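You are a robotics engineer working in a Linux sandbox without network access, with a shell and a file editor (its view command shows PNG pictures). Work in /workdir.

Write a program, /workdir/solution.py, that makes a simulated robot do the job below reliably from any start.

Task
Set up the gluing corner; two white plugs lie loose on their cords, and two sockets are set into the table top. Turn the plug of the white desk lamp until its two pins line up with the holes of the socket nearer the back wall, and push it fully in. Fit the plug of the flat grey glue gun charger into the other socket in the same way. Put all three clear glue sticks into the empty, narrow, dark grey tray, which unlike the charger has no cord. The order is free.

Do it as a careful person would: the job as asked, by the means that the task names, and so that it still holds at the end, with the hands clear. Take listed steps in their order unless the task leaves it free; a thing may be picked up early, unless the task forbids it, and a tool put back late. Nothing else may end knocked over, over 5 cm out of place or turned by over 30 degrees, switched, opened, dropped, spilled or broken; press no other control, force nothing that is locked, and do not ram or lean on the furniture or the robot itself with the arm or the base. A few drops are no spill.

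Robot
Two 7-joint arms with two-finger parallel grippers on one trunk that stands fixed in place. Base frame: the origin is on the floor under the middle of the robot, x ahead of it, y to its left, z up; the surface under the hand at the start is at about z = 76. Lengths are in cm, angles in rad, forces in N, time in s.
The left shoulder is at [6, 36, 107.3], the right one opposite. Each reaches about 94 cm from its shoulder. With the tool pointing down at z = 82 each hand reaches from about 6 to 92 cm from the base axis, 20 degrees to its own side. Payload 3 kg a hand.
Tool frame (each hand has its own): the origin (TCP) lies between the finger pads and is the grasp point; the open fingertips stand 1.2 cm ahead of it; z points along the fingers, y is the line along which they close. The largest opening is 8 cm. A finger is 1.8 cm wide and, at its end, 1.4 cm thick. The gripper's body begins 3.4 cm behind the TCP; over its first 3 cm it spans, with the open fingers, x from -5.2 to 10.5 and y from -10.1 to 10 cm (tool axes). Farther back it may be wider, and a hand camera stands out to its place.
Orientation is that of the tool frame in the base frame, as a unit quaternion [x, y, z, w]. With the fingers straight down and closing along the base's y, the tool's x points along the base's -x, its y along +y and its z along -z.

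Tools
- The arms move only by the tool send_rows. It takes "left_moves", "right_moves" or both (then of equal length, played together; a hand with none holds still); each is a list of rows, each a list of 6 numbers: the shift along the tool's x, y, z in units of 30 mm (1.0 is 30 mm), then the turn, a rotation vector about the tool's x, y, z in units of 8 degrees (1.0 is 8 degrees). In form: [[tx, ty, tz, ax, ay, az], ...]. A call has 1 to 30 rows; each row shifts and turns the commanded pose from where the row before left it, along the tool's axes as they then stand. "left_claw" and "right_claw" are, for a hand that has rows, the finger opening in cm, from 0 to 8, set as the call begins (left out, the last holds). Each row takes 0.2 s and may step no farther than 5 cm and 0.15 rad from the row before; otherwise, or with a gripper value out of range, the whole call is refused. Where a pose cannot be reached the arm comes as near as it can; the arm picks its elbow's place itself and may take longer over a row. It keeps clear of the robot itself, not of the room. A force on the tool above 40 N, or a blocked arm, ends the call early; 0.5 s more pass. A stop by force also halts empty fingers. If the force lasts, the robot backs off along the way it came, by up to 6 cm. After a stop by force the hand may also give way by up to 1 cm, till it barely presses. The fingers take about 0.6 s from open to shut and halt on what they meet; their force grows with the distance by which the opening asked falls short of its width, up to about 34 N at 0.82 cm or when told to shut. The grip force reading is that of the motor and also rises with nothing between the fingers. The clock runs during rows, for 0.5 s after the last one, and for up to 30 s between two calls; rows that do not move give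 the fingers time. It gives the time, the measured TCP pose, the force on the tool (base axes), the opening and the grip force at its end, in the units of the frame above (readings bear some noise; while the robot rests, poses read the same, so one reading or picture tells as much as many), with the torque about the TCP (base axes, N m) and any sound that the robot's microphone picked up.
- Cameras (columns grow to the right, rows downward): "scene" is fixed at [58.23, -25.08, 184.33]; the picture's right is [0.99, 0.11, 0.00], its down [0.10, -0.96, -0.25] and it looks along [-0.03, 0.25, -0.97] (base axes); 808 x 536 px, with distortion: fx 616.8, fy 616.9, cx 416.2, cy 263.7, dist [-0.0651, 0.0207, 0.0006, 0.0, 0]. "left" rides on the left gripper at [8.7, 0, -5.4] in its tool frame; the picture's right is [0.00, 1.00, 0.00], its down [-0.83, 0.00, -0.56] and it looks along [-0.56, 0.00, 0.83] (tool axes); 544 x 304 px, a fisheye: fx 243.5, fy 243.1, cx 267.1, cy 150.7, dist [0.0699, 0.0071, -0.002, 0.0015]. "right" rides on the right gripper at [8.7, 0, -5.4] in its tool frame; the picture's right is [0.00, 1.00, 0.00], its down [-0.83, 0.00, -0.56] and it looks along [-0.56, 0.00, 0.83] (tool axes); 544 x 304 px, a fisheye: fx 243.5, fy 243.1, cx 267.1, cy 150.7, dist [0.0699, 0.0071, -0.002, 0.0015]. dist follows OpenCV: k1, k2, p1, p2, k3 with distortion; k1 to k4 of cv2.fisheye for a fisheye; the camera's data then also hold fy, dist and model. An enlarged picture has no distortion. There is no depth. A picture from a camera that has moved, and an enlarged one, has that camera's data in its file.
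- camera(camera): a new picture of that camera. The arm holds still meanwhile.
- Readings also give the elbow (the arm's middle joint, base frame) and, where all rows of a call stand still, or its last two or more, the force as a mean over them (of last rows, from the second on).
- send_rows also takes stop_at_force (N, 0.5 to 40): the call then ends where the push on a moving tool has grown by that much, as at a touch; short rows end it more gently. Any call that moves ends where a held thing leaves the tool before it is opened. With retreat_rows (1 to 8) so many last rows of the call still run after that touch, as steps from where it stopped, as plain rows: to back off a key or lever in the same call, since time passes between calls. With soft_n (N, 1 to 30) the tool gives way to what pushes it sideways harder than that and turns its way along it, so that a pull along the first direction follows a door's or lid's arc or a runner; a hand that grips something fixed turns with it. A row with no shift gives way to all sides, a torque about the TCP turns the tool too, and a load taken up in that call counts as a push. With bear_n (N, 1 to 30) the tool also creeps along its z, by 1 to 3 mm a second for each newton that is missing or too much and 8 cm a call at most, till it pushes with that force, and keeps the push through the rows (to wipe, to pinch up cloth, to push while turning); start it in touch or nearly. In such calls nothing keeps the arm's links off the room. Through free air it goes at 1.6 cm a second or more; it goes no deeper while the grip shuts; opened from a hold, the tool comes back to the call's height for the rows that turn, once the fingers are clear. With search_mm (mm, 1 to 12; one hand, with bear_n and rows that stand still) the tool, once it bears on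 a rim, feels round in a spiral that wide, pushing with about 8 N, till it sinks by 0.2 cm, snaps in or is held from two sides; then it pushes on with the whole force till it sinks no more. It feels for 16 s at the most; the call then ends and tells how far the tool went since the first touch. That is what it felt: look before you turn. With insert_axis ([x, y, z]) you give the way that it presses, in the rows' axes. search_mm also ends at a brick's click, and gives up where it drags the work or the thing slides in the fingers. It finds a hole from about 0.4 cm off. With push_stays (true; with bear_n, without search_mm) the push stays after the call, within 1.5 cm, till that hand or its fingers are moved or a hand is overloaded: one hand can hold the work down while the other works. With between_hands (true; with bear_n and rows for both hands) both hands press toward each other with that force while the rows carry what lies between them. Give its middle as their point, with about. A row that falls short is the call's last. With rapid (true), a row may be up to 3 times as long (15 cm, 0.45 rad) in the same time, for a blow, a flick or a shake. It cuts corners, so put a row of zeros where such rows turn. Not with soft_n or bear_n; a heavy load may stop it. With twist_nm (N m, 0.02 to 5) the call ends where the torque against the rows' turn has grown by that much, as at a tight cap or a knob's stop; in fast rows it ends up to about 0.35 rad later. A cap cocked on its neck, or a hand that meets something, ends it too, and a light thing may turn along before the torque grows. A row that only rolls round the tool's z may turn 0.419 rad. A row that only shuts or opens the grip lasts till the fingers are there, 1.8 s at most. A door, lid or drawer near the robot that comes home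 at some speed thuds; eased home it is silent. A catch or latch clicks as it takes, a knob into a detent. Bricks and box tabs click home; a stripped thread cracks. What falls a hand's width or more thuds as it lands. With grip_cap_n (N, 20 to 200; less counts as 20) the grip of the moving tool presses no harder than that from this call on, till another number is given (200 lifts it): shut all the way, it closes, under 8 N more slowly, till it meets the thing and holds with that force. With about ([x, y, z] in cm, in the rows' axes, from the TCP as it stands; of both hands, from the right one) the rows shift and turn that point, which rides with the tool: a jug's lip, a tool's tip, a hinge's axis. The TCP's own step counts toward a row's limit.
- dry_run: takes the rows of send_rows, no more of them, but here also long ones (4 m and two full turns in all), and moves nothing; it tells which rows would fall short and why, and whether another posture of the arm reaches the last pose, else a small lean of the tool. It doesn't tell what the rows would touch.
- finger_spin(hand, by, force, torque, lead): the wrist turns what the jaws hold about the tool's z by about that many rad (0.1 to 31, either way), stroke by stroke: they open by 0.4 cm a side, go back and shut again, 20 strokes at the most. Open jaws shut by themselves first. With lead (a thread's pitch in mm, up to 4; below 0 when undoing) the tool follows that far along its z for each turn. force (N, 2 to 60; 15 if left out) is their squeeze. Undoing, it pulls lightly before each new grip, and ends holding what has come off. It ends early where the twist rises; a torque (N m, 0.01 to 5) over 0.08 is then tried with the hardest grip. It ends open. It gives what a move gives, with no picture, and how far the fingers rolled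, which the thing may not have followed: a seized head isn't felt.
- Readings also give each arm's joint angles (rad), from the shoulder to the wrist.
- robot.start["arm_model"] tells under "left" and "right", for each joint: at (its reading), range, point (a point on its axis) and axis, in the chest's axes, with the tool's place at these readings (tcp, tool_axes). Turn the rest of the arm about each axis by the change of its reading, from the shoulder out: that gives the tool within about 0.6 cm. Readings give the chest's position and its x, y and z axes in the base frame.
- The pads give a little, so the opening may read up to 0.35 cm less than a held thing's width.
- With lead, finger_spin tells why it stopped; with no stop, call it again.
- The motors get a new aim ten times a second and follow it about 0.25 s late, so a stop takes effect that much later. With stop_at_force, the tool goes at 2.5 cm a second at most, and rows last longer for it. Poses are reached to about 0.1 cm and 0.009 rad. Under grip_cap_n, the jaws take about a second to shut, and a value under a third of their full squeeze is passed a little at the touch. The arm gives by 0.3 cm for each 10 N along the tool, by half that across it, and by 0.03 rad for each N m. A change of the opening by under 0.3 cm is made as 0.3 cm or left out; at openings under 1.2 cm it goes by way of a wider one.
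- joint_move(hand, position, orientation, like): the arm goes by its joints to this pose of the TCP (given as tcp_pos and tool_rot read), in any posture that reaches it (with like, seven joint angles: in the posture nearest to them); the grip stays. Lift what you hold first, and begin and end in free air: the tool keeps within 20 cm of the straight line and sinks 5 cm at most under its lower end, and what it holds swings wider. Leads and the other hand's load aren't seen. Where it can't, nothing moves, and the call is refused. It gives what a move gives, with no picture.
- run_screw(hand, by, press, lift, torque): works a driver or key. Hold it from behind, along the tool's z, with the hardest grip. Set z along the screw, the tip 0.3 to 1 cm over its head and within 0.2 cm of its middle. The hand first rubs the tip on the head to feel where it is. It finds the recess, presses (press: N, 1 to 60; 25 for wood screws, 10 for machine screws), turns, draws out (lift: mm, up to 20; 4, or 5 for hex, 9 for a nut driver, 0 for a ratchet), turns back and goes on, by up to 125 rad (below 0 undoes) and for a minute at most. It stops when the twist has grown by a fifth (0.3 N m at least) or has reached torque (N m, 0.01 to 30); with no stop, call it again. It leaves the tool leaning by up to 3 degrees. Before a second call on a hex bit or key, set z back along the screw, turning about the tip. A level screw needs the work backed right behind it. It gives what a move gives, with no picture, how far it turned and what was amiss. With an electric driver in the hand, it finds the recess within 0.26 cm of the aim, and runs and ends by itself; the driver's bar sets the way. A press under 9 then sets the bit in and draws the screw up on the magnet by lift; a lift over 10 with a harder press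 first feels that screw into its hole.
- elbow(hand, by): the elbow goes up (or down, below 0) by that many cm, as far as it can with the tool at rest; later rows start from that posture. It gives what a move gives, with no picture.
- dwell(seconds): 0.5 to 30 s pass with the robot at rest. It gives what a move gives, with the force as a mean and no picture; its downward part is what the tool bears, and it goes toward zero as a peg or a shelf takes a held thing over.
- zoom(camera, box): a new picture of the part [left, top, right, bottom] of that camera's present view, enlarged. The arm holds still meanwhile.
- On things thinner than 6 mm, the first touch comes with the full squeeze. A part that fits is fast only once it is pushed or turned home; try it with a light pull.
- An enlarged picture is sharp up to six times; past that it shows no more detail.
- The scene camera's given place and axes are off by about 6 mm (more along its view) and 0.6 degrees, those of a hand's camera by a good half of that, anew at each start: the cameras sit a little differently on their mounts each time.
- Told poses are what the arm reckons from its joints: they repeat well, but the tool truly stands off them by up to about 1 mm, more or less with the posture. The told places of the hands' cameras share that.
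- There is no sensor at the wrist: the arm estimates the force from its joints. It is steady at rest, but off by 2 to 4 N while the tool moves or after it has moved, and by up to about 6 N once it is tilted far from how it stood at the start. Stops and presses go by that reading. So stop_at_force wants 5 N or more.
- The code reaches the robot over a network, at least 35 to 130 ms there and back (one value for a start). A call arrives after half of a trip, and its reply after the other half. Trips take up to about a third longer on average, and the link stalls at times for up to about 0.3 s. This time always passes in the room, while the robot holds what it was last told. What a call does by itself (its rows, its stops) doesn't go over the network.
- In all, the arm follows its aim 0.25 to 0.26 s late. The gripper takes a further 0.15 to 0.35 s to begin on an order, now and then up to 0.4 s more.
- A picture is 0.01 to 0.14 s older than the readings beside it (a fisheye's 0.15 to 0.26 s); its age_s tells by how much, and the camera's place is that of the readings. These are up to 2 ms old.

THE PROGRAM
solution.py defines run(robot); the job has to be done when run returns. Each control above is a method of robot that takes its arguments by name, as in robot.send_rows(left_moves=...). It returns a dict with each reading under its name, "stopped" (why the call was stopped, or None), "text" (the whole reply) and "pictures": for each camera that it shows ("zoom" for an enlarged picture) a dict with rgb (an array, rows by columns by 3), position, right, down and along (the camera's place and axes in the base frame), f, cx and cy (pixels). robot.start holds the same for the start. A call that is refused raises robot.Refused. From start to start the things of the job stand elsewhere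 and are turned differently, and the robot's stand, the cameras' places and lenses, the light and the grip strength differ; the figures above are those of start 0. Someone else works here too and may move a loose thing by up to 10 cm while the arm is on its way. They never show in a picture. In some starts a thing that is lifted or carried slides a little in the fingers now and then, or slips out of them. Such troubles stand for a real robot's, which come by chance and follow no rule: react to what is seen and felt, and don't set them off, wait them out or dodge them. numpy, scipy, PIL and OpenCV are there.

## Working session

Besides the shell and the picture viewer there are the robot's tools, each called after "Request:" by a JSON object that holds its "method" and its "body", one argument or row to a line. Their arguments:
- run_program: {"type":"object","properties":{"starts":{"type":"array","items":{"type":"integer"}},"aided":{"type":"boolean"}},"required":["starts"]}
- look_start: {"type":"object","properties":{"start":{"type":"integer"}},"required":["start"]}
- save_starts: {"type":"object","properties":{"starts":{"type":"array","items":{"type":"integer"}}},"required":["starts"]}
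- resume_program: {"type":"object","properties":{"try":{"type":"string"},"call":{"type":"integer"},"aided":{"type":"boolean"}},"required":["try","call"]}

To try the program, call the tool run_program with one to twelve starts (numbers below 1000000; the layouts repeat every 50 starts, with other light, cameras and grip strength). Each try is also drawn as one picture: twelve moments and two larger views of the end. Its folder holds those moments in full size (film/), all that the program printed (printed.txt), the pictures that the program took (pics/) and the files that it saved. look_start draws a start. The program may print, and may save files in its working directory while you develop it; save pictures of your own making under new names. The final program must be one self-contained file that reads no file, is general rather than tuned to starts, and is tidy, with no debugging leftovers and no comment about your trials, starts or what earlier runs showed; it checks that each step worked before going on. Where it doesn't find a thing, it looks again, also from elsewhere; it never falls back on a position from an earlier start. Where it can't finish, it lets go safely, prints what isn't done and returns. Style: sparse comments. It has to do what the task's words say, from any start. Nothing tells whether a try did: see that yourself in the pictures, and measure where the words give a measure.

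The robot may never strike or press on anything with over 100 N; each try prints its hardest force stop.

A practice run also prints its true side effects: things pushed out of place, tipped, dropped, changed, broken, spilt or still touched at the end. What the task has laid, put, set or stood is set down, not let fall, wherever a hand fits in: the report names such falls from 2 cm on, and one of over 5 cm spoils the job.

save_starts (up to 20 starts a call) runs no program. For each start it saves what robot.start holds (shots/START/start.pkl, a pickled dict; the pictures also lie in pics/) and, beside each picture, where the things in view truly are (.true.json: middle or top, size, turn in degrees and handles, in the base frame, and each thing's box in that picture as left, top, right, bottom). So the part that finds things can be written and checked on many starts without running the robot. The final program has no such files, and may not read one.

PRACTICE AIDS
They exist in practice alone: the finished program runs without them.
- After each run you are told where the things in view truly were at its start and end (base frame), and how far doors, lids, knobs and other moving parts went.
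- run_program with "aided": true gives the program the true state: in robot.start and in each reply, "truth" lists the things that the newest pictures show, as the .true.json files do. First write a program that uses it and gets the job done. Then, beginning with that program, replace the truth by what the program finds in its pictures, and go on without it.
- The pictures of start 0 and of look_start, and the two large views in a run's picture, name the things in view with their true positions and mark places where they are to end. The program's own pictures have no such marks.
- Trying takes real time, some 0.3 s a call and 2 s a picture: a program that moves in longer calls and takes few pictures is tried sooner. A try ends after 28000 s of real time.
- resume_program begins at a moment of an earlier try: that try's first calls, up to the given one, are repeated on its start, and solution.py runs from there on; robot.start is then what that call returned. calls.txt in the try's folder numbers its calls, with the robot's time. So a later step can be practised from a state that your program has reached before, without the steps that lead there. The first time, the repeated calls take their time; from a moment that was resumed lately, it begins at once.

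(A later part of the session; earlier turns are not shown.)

```bash
cd /workdir && cat src/h_plan.py src/i_scene.py
```

```text
# ---------------------------------------------------------------- planning

BLOCKED = 50.0
HOVER = 7.0
TRANSIT_Z = TABLE_Z + 17
NOWHERE = np.full(3, np.nan)


class Block:
    """An upright box, its upright edges rounded, that the arms keep clear of."""

    def __init__(self, pose, low, high, rounding=0.0):
        self.pose = Pose(pose.world(np.add(low, high) / 2), pose.frame)
        self.half, self.rounding = np.subtract(high, low) / 2, rounding

    def distance(self, points):
        x, y, z = np.moveaxis(np.abs(self.pose.local(points)) - self.half, -1, 0)
        x, y = x + self.rounding, y + self.rounding
        flat = np.hypot(np.maximum(x, 0), np.maximum(y, 0)) + np.minimum(np.maximum(x, y), 0) - self.rounding
        return np.hypot(np.maximum(flat, 0), np.maximum(z, 0)) + np.minimum(np.maximum(flat, z), 0)


def clearance(blocks, centres, radii):
    """The least gap between each set of spheres and the table or a block."""
    gaps = centres[..., 2] - TABLE_Z
    for block in blocks:
        gaps = np.minimum(gaps, block.distance(centres))
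    return gaps - radii


def hand_cost(blocks, centres, frames, gap, load=None):
    """Grows as the hand comes near something, and is huge where it would touch."""
    balls, radii, body = hand_spheres(gap)
    if load is not None:
        balls = np.concatenate([np.broadcast_to(balls, (len(load), *balls.shape)), load[..., :3]], 1)
        radii = np.concatenate([radii, load[0, :, 3]])
    gaps = clearance(blocks, balls @ inv(frames) + centres[:, None], radii)
    return crowding(gaps[:, :body].min(1), 1.5) + crowding(gaps[:, body:].min(1), 0.4)


def crowding(gap, wanted):
    return 2 * np.maximum(1 - gap / wanted, 0) ** 2 + (gap < 0) * (BLOCKED - 20 * gap)


def play(chain, joints, paths, blocks, gap, load=None):
    """Runs paths through the arm model; returns their costs and the postures they end in."""
    effort, risk, miss = np.zeros((3, len(paths)))
    for leg, (a, b) in enumerate(zip(paths.swapaxes(0, 1)[:-1], paths.swapaxes(0, 1)[1:])):
        for point in np.linspace(a, b, step_count(a, b, 4.0, 0.22) + 1)[1:]:
            frames, before = waypoint_frame(point), joints
            joints, error = chain.track(joints, point[:, :3], frames)
            effort += np.abs(joints - before) @ [1, 1, 1, 1, 0.6, 0.6, 0.4]
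            miss = np.maximum(miss, error)
            if leg:
                cost = hand_cost(blocks, point[:, :3], frames, gap, load if leg < paths.shape[1] - 2 else None)
                risk = np.maximum(risk, cost + crowding(clearance(blocks, *chain.links(joints)).min(1), 2.5))
    limit = np.minimum(joints - chain.low, chain.high - joints).min(1)
    return 0.1 * effort + risk + 6 * np.maximum(0.25 - limit, 0) + (miss > 0.4) * (BLOCKED + miss), joints


def both_ways(turn):
    turn = wrap(turn)
    return turn, turn - 2 * np.pi * np.where(turn < 0, -1, 1)


def wrist_change(chain, starts, ends):
    """Roughly how far the last joint turns between two waypoints."""
    swing = bearing(ends[..., :3] - chain.shoulder) - bearing(starts[..., :3] - chain.shoulder)
    return wrap(swing) - (ends[..., 5] - starts[..., 5])


def routes(chain, joints, starts, goals, heights, blocks, gap, load=None, vias=NOWHERE):
    """The best way from each start to its goal: up, across and down. Returns costs, postures, paths.

    An empty hand may turn either way round; a loaded one turns as its goal says, and passes its via point."""
    options, extra = [], []
    turns = goals[:, 5] - starts[:, 5]
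    turns = both_ways(turns) if load is None else [turns]
    for turn, (rank, height), inward in itertools.product(turns, enumerate(heights), (0, 1)):
        end = goals.copy()
        end[:, 5] = starts[:, 5] + turn
        up, over = starts.copy(), end.copy()
        up[:, 2] = np.maximum(starts[:, 2], height)
        over[:, 2] = np.maximum(end[:, 2], height)
        via = (up + over) / 2
        if inward:
            out = via[:, :2] - chain.shoulder[:2]
            via[:, :2] = chain.shoulder[:2] + unit(out) * np.clip(norm(out) - 6, 45, 62 if load is None else 90)[:, None]
            via[:, 5] = over[:, 5] if load is None else via[:, 5]
        via[:, :2] = np.where(np.isnan(vias), via[:, :3], vias)[:, :2]
        options.append(np.stack([starts, up, via, over, end], 1))
        extra.append(np.full(len(starts), 0.3 * rank + 0.3 * inward))
    paths, costs = np.concatenate(options), np.concatenate(extra)
    owner = np.tile(np.arange(len(starts)), len(options))
    ends = joints[owner]
    likely = chain.overturn(ends[:, 6] + wrist_change(chain, paths[:, 0], paths[:, -1])) < 1.0
    costs[~likely] = np.inf
    if likely.any():
        played, ends[likely] = play(chain, ends[likely], paths[likely], blocks, gap,
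                                    None if load is None else load[owner[likely]])
        costs[likely] += played
    best = costs.reshape(len(options), -1).argmin(0) * len(starts) + np.arange(len(starts))
    return costs[best], ends[best], paths[best]


class Goal(Pose):
    """A place for a thing and the turn that leads there.

    A plug's goal belongs to an ending and, if the plug is pivoted there, has the way the tool's x must face."""

    def __init__(self, pose, cost, turn, ending=None, facing=(0, 0, 0)):
        super().__init__(pose.centre, pose.frame)
        self.cost, self.turn, self.ending, self.facing = cost, turn, ending, np.array(facing, float)
        self.via = ending.via if ending else NOWHERE


def goals_at(thing, pose, cost=0.0):
    turns = both_ways(bearing(pose.frame[:, 0]) - bearing(thing.frame[:, 0]))
    return [Goal(pose, cost + 0.1 * turn ** 2, turn) for turn in turns]


def gathered(things, *names):
    return [np.array([getattr(thing, name) for thing in things], float) for name in names]


class Handling:
    """How a kind of thing is held: grasps in its own frame, finger openings, covering spheres, carrying heights."""

    def __init__(self, grasps, opening, release, spheres, lifts):
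        self.grasps, self.opening, self.release = grasps, opening, release
        self.spheres, self.lifts = np.array(spheres, float), lifts

    def load(self, centres, frames):
        """The covering spheres in the tool frames of these grasps."""
        balls = (self.spheres[:, :3] - centres[:, None]) @ frames
        return np.concatenate([balls, np.broadcast_to(self.spheres[:, 3:], (*balls.shape[:2], 1))], -1)


def tip_depth(pitch):
    """How far the fingertips reach below the TCP when the tool leans."""
    return 1.2 * np.cos(pitch) + 0.9 * abs(np.sin(pitch))


def pinches(axes, pitches, offsets, offset_cost, height):
    """Grasps along level axes of a thing, the TCP's height given by lean and offset; their score is a cost."""
    return [Pose(heading(axis) * offset + UP * height(pitch, offset), tool_frame(axis + flip, pitch),
                 1.5 * pitch ** 2 + offset_cost * abs(offset) ** 3)
            for axis in np.radians(axes) for flip in (0, np.pi) for pitch in np.radians(pitches) for offset in offsets]


PLUG_SPHERES = [(0, 0, 0, 2.3), (0, 0, -2.2, 0.9), (0, -2.8, 0.15, 0.5)]
PLUG = Handling(pinches([90], (-30, -20, -10, 0, 10, 18, 25, 32, 39, 45, 51), (-1.5, -1.1, -0.6, 0, 0.6, 1.1, 1.5),
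                        1.5, lambda pitch, offset: 0.7 - 0.25 * abs(offset)), 5.8, 4.8, PLUG_SPHERES, (82.5, 85.5))
PLUG_CORNERS = Handling(pinches([32, 45, 57, 90, 123, 135, 148], (0, 20, 32, 42, 52), (-1.0, 0, 1.0),
                                1.0, lambda pitch, offset: 0.4), 7.0, 7.0, PLUG_SPHERES, (80.5, 83.5))
STICK = Handling(pinches([0], (-15, 0, 15, 30, 42), (-3.5, -2, 0, 2, 3.5), 0.06,
                         lambda pitch, offset: tip_depth(pitch) - 0.22),
                 2.6, 1.2, [(x, 0, 0, 0.4) for x in (-4.7, -2.3, 2.3, 4.7)], (81.3, 85.0, 92.0))
STICK_ASKEW = Handling(STICK.grasps, 5.0, STICK.release, STICK.spheres, STICK.lifts)
LEANS, MOST_LEAN = np.radians(np.arange(-24, 49, 3.0)), np.radians(53)


def stretch_cost(spare):
    cost = 2 * np.maximum(1 - spare / 4, 0) ** 2 + 6 * np.maximum(1 - spare / 0.9, 0) ** 2
    return np.where(spare > -0.2, cost, np.inf)


def standing_cost(arm, blocks, centres, frames, gap):
    costs = stretch_cost(arm.chain.spare_reach(centres, frames))
    costs[frames[:, 2, 2] > -np.cos(MOST_LEAN)] = np.inf
    near = costs < BLOCKED
    if near.any():
        costs[near] += hand_cost(blocks, centres[near], frames[near], gap)
    return costs


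def lean_costs(arm, blocks, points, facing):
    """The tool's frames for all leans, facing one way, and the cost of each at each of some close points."""
    frames = tool_frame(np.full(len(LEANS), bearing(facing)), LEANS)
    room = hand_cost(blocks, np.tile(points.mean(0), (len(LEANS), 1)), frames, PLUG.release)
    return frames, 1.5 * LEANS ** 2 + room + stretch_cost(arm.chain.spare_reach(points[:, None], frames))


def placings(arm, blocks, handling, grasps, starts, goals):
    """For each grasp, held at its start, and each goal: the cost of being there and the tool's waypoint."""
    centres, frames, costs, turns, facings = gathered(goals, "centre", "frame", "cost", "turn", "facing")
    grasp_centres, grasp_frames = gathered(grasps, "centre", "frame")
    centres, frames = centres + turned(frames, grasp_centres[:, None]), frames @ grasp_frames[:, None]
    places = waypoint(centres, frames)
    places[..., 5] = starts[:, 5:] + turns + wrap(places[..., 5] - starts[:, 5:] - turns)
    wrist = arm.joints[6] + wrist_change(arm.chain, arm.point, starts)
    middle = (arm.chain.low[6] + arm.chain.high[6]) / 2
    wrist = (middle + wrap(wrist - middle))[:, None] + wrist_change(arm.chain, starts[:, None], places)
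    costs = np.where((dot(frames[..., 0], facings) >= 0) & (arm.chain.overturn(wrist) < 0.7), costs, np.inf)
    for k, goal in enumerate(goals):
        if goal.facing.any():
            costs[:, k] += lean_costs(arm, blocks, goal.ending.seat.world(grasp_centres), goal.facing)[1].min(1)
    open_ = costs < BLOCKED
    costs[open_] += standing_cost(arm, blocks, centres[open_] + 0.4 * UP, frames[open_], handling.release)
    return costs, places


def pairings(arm, blocks, handling, thing, goals, skew=0.0):
    """The grasps that can be taken, with their waypoints, and their costs and waypoints at each goal."""
    centres, frames, costs = gathered(handling.grasps, "centre", "frame", "score")
    centres, frames = thing.world(centres), yawed(skew) @ thing.frame @ frames
    costs += standing_cost(arm, blocks, centres, frames, handling.opening)
    open_ = np.flatnonzero(costs < BLOCKED)
    if not len(open_):
        return [], np.zeros((0, 6)), np.zeros((0, len(goals))), None
    grasps, picks = [handling.grasps[k] for k in open_], waypoint(centres[open_], frames[open_])
    there, places = placings(arm, blocks, handling, grasps, picks, goals)
    return grasps, picks, costs[open_, None] + there, places


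Plan = collections.namedtuple("Plan", "cost arm handling grasp skew goal")


def plan_move(arms, blocks, handling, thing, goals, skews=(0.0,), limit=BLOCKED):
    """The best plan for moving a thing, or None. Fingers that close at a skew turn the thing square."""
    best = Plan(limit, None, None, None, None, None)
    for skew, arm in itertools.product(skews, arms):
        grasps, picks, costs, places = pairings(arm, blocks, handling, thing, goals, skew)
        costs = costs + 20 * skew ** 2 + (skew != 0)
        order = np.argsort(costs, axis=None)
        for first in range(0, min(240, len(order)), 40):
            g, k = np.unravel_index(order[first:first + 40], costs.shape)
            hopeful = costs[g, k] + 0.5 < best.cost
            if not hopeful.any():
                break
            g, k = g[hopeful], k[hopeful]
            used, which = np.unique(g, return_inverse=True)
            coming, joints, _ = plan_travel(arm, blocks, picks[used], handling.opening)
            total = costs[g, k] + coming[which]
            open_ = total < best.cost
            if not open_.any():
                continue
            g, k = g[open_], k[open_]
            load = handling.load(*gathered([grasps[i] for i in g], "centre", "frame"))
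            total = total[open_] + routes(arm.chain, joints[which[open_]], picks[g], places[g, k], handling.lifts,
                                          blocks, handling.release, load, gathered(goals, "via")[0][k])[0]
            i = total.argmin()
            if total[i] < best.cost:
                best = Plan(total[i], arm, handling, grasps[g[i]], skew, goals[k[i]])
    return best if best.arm else None


def plan_carry(arm, blocks, handling, grasp, goals):
    """The best goal for a thing that is held, and the path of the tool there."""
    (costs,), (ends,) = placings(arm, blocks, handling, [grasp], arm.point[None], goals)
    k = np.argsort(costs)[:32]
    k = k[costs[k] < BLOCKED]
    if not len(k):
        return None, None
    load = np.repeat(handling.load(grasp.centre[None], grasp.frame[None]), len(k), 0)
    ways, _, paths = routes(arm.chain, np.tile(arm.joints, (len(k), 1)), np.tile(arm.point, (len(k), 1)),
                            ends[k], handling.lifts, blocks, handling.release, load, gathered(goals, "via")[0][k])
    best = (costs[k] + ways).argmin()
    if costs[k[best]] + ways[best] > 20: dump("carry", joints=arm.joints, name=arm.name, tool=arm.pose, path=paths[best], load=load[0], blocks=[(b.pose, b.half, b.rounding) for b in blocks])  # dbg
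    note("carry cost", costs[k[best]], ways[best], "turn", np.degrees(paths[best, -1, 5] - paths[best, 0, 5]))  # dbg
    return (goals[k[best]], paths[best]) if costs[k[best]] + ways[best] < BLOCKED else (None, None)


def plan_press(arm, blocks, point):
    """The tool's pose with its shut fingertips on a point, and the place of their lowest edge in its frame."""
    azimuths, leans = (part.ravel() for part in np.meshgrid(np.arange(24) * np.pi / 12, np.radians(np.arange(-20, 51, 10))))
    frames, tips = tool_frame(azimuths, leans), np.stack([-0.8 * np.sign(leans), 0 * leans, 0 * leans + 1.2], -1)
    centres = point - turned(frames, tips)
    costs = leans ** 2 + standing_cost(arm, blocks, centres - 0.5 * UP, frames, 0.0)
    k = np.argsort(costs)[:40]
    costs = costs[k] + plan_travel(arm, blocks, waypoint(centres[k] + 3 * UP, frames[k]), 0.0)[0]
    best = k[costs.argmin()]
    return (Pose(centres[best], frames[best]), tips[best]) if costs.min() < BLOCKED else (None, None)


def plan_travel(arm, blocks, targets, gap):
    """Costs, end postures and paths of the empty hand going to each of these waypoints."""
    near = norm((targets[:, :3] - arm.pose.centre)[:, :2]).min() < 6
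    heights = (TABLE_Z + 9, TRANSIT_Z) if near else (TRANSIT_Z, TRANSIT_Z + 9)
    return routes(arm.chain, np.tile(arm.joints, (len(targets), 1)), np.tile(arm.point, (len(targets), 1)),
                  targets, heights, blocks, gap)


# ---------------------------------------------------------------- the scene

PLUGS = ("lamp", "charger")
CABINET_Z = TABLE_Z + 12


class Survey(list):
    """Pictures from one camera, to which a closer one is added where they show a place badly."""

    def __init__(self, camera, views):
        super().__init__(views)
        self.camera = camera

    def showing(self, point, radius, detail=0.1):
        def margin(view):
            px = view.project(point)
            return min(np.minimum(px, view.size - px).min() * view.pixel(point), radius)
        view = max(self, key=lambda view: margin(view) - 20 * view.pixel(point))
        if margin(view) < min(radius, margin(self[0]) - 1) or view.pixel(point) > detail:
            if margin(self[0]) > 0 and self.camera:
                view = self.camera.zoom(point, radius)
                self.append(view)
        return view


def flat_gap(pose, half, points):
    """Level distance of points from a thing's footprint."""
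    return box_distance(((points - pose.centre) @ yawed(bearing(pose.frame[:, 0])))[..., :2], half[:2])


Ending = collections.namedtuple("Ending", "seat cost start turn via")


def best_of(things, least):
    return max((thing for thing in things if thing.score > least), key=lambda thing: thing.score, default=None)


class Scene:
    """What is known of the table: its frame lies at the far socket, x toward the wall."""

    def __init__(self, table):
        self.place(table)
        self.tray = None
        self.devices, self.plugs, self.cords, self.sticks = {}, {}, {}, []
        self.homes, self.mirages = {}, []

    def place(self, table):
        self.table = table
        self.sockets = {"lamp": table, "charger": Pose(table.world([-SOCKET_SPACING, 0, 0]), table.frame)}

    def seated(self, name):
        return name in self.homes and self.plugs.get(name) is self.homes[name]

    def area(self):
        """Points spread over the part of the table where the work lies."""
        u, v = np.meshgrid(np.arange(-76, 9, 2.0), np.arange(-12, 63, 2.0))
        return self.table.world(np.stack([u, v, 0 * u], -1)[(u < -24) | (v < 35)])

    def on_table(self, points, margin):
        u, v, _ = np.moveaxis(self.table.local(points), -1, 0)
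        return (u > -72 - margin) & (u < 7.5 + margin) & (v > -8 - margin) & ((u < -22) | (v < 35))

    def outlet(self, name):
        return self.devices[name].world(OUTLET[name]) if name in self.devices else None

    def charger_gap(self, points):
        return flat_gap(self.devices["charger"], CHARGER_HALF, points).min() if "charger" in self.devices else np.inf

    def blocks(self, *without):
        table = self.table
        blocks = [Block(table, (8.5, -100, -5), (30, 100, 100)),
                  Block(table, (-37, -100, -50), (10, -14.5, 12)),
                  Block(table, (-9, -50, 0), (9, -19, 40)),
                  Block(table, (-16, 37, -1), (8, 75, 13)),
                  Block(table, (-61, 55.5, -1), (-52, 73, 13))]
        blocks += [Block(socket, (-4.2, -4.2, -1), (4.2, 4.2, 0)) for socket in self.sockets.values()]
        if "lamp" in self.devices:
            lamp = self.devices["lamp"]
            blocks += [Block(lamp, (-8, -8, 0), (8, 8, 3.0), 8), Block(lamp, (-1.6, -1.6, 0), (1.6, 1.6, 42), 1.6),
                       Block(lamp, (-3, -32, 33), (12, 3, 45))]
        if "charger" in self.devices and "charger" not in without:
            blocks.append(Block(self.devices["charger"], -CHARGER_HALF, CHARGER_HALF + [0, 0, 0.3]))
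        if self.tray and "tray" not in without:
            blocks.append(Block(self.tray, -TRAY_HALF, TRAY_HALF))
        return blocks + [Block(plug, (-1.8, -2.8, -3), PLUG_HALF, 0.5) for name, plug in self.plugs.items()
                         if name + " plug" not in without]

    def floor(self, points):
        """The height of what a plug would stand on at these places."""
        plates = np.min([flat_gap(socket, PLATE_HALF, points) for socket in self.sockets.values()], 0)
        return np.where(plates < 0, PLATE_Z, TABLE_Z)

    def doubt(self, thing):
        """How often a closer look has shown nothing at this thing's place."""
        return sum(norm((thing.centre - place)[:2]) < 2.5 for place in self.mirages)

    def vacant(self, blocks, point, radius):
        point = np.r_[point[:2], TABLE_Z + 0.5]
        return self.on_table(point, -radius) and min(block.distance(point) for block in blocks) > radius

    def read_boxes(self, views):
        """Finds the tray and the charger; one that is hidden now keeps its last place."""
        top = table_view(views, self.table, TABLE_Z + 1, 0.2)
        trays, chargers = [], []
        for box in box_candidates(top, self.on_table(top.grid(), 2))[:3]:
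            view = views.showing(box.centre, 8)
            trays.append(fit_tray(view, box, (1, 1)))
            chargers.append(fit_charger(view, box))
            trays[-1].score += box.score + 0.5 * box.dark - 1.5 * max(chargers[-1].score - 0.4, 0)
            chargers[-1].score += box.score
        note("boxes", [t.score for t in trays], [c.score for c in chargers])  # dbg
        self.tray = best_of(trays, 1.3) or self.tray
        charger = best_of([box for box in chargers if not self.tray or norm(box.centre - self.tray.centre) > 6], 0.95)
        if charger:
            self.devices["charger"] = charger

    def read_lamp(self, views):
        lamps = []
        for floor, across in ((TABLE_Z, (-14, 45)), (CABINET_Z, (-45, -10))):
            lamps += lamp_candidates(table_view(views, self.table, floor + 2, 0.2, (-50, 9), across))
        note("lamps", [(self.table.local(l.centre).round(1).tolist(), round(np.degrees(bearing(self.table.frame.T @ l.frame[:, 0]))), l.score) for l in lamps])  # dbg
        lamp = best_of(lamps, 0.62)
        if lamp:
            self.devices["lamp"] = lamp

    def plugs_in(self, views):
        """What looks like a plug in these pictures; a seated one is given its seat's pose."""
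        top = table_view(views, self.table, TABLE_Z + 3.3, 0.12, (-62, 9), (-14, 38))
        for name, socket in self.sockets.items():
            if name in self.homes and views[0].shows(socket.centre, 20):
                if fit_plugged(views.showing(socket.centre, 5), socket).score < 0.22:
                    del self.homes[name]
        found = list(self.homes.values())
        found += [plug for plug in self.plugs.values() if plug not in found and not views[0].shows(plug.centre)]
        for guess in plug_candidates(top, self.on_table(top.grid(), 3), 7):
            if all(norm((guess.centre - other.centre)[:2]) > 2.5 for other in found):
                plug = fit_plug(views.showing(guess.centre, 4), guess.centre, 0.8, self.floor)
                if plug.score > 0.25 and all(norm(plug.centre - other.centre) > 2.5 for other in found):
                    found.append(Pose(plug.centre, plug.frame, plug.score + 0.5 * guess.score - 0.15 * self.doubt(plug)))
        found = sorted(found, key=lambda plug: -plug.score)[:4]
        return [plug for plug in found if plug.score > found[0].score - 0.45]

    def read_plugs(self, views):
        """Finds the plugs and tells them apart by following their cords."""
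        found = self.plugs_in(views)
        top = table_view(views, self.table, TABLE_Z + 1, 0.08, (-66, 9), (-14, 40))
        maps, grid = cord_maps(top), top.grid()
        covered = ~(self.on_table(grid, -0.5) & top.seen)
        if "charger" in self.devices:
            covered |= flat_gap(self.devices["charger"], CHARGER_HALF, grid) < 0.4
        for plug in found:
            covered |= flat_gap(plug, PLUG_HALF, views[0].at_height(grid, plug.centre[2])) < 0.6
        options = {name: [(-21.0, None, None)] for name in PLUGS}
        for plug in found:
            steps = trace_cord(top, maps, covered, plug.world(SLEEVE_END), -plug.frame[:, 1], 25)
            for name in PLUGS:
                outlet = self.outlet(name)
                score, path = (-10.0, np.zeros((0, 3))) if outlet is None else cord_to(
                    steps, views[0].at_height(outlet, top.origin[2]), CORD_LENGTH[name])
                score = max(score, -15) + 25 * (min(plug.score, 0.95) - 0.85) - 5 * max(self.drag(name, plug) - 5, 0)
                if name in self.plugs and norm((plug.centre - self.plugs[name].centre)[:2]) < 2.5:
                    score += 3 + (plug is self.homes.get(name)) * (8 if len(self.homes) == 1 else 100)
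                options[name].append((score, plug, path))
        note("plugs", [(self.table.local(p.centre)[:2].round().tolist(), round(p.score, 2), round(a[0], 1), round(b[0], 1), len(a[2]) / 2, len(b[2]) / 2) for p, a, b in zip(found, options["lamp"][1:], options["charger"][1:])])  # dbg
        pair = max((pair for pair in itertools.product(*options.values())
                    if pair[0][1] is None or pair[0][1] is not pair[1][1]), key=lambda pair: pair[0][0] + pair[1][0])
        self.plugs = {name: plug for name, (_, plug, _) in zip(PLUGS, pair) if plug}
        self.cords = {name: path for name, (_, plug, path) in zip(PLUGS, pair) if plug}

    def cord(self, name):
        """The model of a plug's cord; where its device is unknown, the cord is taken to run straight."""
        plug = self.plugs[name]
        device = self.devices.get(name) or Pose(plug.world([0, -CORD_LENGTH[name] - 8, 0]), plug.frame @ yawed(np.pi / 2))
        return Cord(name, plug, self.cords[name], device)

    def upset(self, name, cord, trail):
        """The cost of where a cord drags or pushes its device on these ways."""
        joints = cord.joints(trail)
        device = joints[:, :, -1]
        moved = norm(device - device[0]).max(0)
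        if name not in self.devices or name == "lamp":
            return (name in self.devices) * 3 * np.maximum(moved - 0.5, 0)
        discs = device[:, :, None] + (joints[:, :, -2] - device)[:, :, None] * np.array([[-0.45], [0], [0.45]])
        sink = lambda gaps, room: np.maximum(room - gaps.min(-1), 0)
        cost = 0.12 * moved
        for block in self.blocks(name, name + " plug"):
            depth = sink(block.distance(discs), CHARGER_HALF[1])
            cost += depth.max(0) - depth[0]
        inset = self.table.local(device)[..., 1] + 8
        cost += 1.2 * np.maximum(min(inset[0, 0], 11) - inset.min(0), 0) + 20 * (inset.min(0) < 4)
        wanted = [(self.sockets[name].centre, 2.5)]
        if not self.seated("lamp") and "lamp" in self.plugs:
            wanted += [(self.sockets["lamp"].centre, 2.5), (self.plugs["lamp"].centre, 1.0)]
            wanted += [(point, 0.15) for point in self.cords["lamp"][::6]]
        return cost + sum(weight * sink(norm((discs[-1] - place)[..., :2]), 8) for place, weight in wanted)

    def endings(self, name, shoulder):
        """The ways to seat a plug, straight or by a detour, rated by where its cord and its device come to lie."""
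        plug, socket, cord = self.plugs[name], self.sockets[name], self.cord(name)
        seats = [Pose(socket.world(SEATED), socket.frame @ yawed(quarter), 1.0) for quarter in (np.pi / 2, -np.pi / 2)]
        ways = [way for seat in seats for way in goals_at(plug, seat)]
        blocks = self.blocks(name + " plug", "charger")
        vias = [socket.world(far * heading(k * np.pi / 6)) for far in (7, 13, 19, 25) for k in range(12)]
        vias = np.array([(plug.centre + socket.centre) / 2]
                        + [via for via in vias if self.vacant(blocks, via, 3.5) and norm((via - shoulder)[:2]) < 80])
        turns = np.repeat([way.turn / 2 for way in ways], len(vias))
        legs = [np.c_[np.tile(shift[:, :2], (len(ways), 1)), turns] for shift in (vias - plug.centre, socket.centre - vias)]
        trail = cord.carry(*legs)
        line = cord.joints(trail[-1])[:, 2:-1]
        costs = self.upset(name, cord, trail) + 2 * cord.strain(trail[-1]) + 0.2 * turns ** 2
        for other, place in self.sockets.items():
            weight = 14 if other == name else 3 * (not self.seated(other))
            costs += weight * np.clip(1 - flat_gap(place, PLUG_HALF[1::-1], line).min(1) / 2, 0, 1) ** 2
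        detours = norm(legs[0][:, :2]) + norm(legs[1][:, :2]) - norm((socket.centre - plug.centre)[:2])
        costs = (costs + 0.1 * detours + 2 * (detours > 0.01)).reshape(len(ways), -1)
        globals()["DEBUG"] = cord, trail.reshape(len(trail), len(ways), len(vias), -1), costs  # dbg
        note("endings", costs.min(), [(round(np.degrees(w.turn)), row[0], row.min(), self.table.local(vias[row.argmin()])[:2]) for w, row in zip(ways, costs)])  # dbg
        return [Ending(Pose(way.centre, way.frame, 1.0), row[k] - costs.min(), plug, way.turn, vias[k] if k else NOWHERE)
                for way, row in zip(ways, costs) for k in {0, row.argmin()}]

    def drag(self, name, plug):
        """How far the cord would have to drag its device for the plug to stand at this pose."""
        outlet = self.outlet(name)
        return 0.0 if outlet is None else max(norm(plug.world([0, -5.3, 0]) - outlet) + 2.5 - CORD_LENGTH[name], 0)

    def bare(self, points):
        """Where nothing known lies on the table."""
        free = self.on_table(points, 1.0)
        things = [(self.tray, TRAY_HALF), (self.devices.get("charger"), CHARGER_HALF)]
        things += [(plug, PLUG_HALF + 1) for plug in self.plugs.values()]
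        things += [(socket, PLATE_HALF) for socket in self.sockets.values()]
        for thing, half in things:
            if thing:
                free &= flat_gap(thing, half, points) > 0.7
        if "lamp" in self.devices:
            free &= norm((points - self.devices["lamp"].centre)[..., :2]) > 9.5
        cords = np.concatenate([np.zeros((1, 3)), *self.cords.values()])
        return free & (cKDTree(cords[:, :2]).query(points[..., :2], distance_upper_bound=2)[0] > 1.2)

    def sticks_in(self, top, views, count, known=()):
        """Likely sticks lying in a top view, the surest first."""
        sticks = []
        for guess in (*known, *stick_candidates(top, self.bare(top.grid()), np.radians(np.arange(0, 180, 2.5)), count)):
            stick = fit_stick(views.showing(guess.centre, 7), guess)
            line = stick.world(np.outer(np.arange(-4, 5), [1, 0, 0]))
            stick.score *= min(guess.score / 0.55, 1) * min(self.bare(line).mean() + 0.35, 1) * 0.7 ** self.doubt(stick)
            if any(box and flat_gap(box, TRAY_HALF, line).max() < 2.4 for box in (self.tray, self.devices.get("charger"))):
                stick.score *= 0.5
            sticks.append(stick)
        note("sticks", [(self.table.local(s.centre)[:2].round(1).tolist(), round(float(s.score), 2)) for s in sticks])  # dbg
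        return sorted((stick for stick in sticks if stick.score > 0.45), key=lambda stick: -stick.score)

    def read_sticks(self, views, least):
        top = table_view(views, self.table, TABLE_Z + STICK_RADIUS, 0.1, (-76, -24), (-12, 64))
        self.sticks = [stick for stick in self.sticks_in(top, views, 8) if stick.score > least]
```

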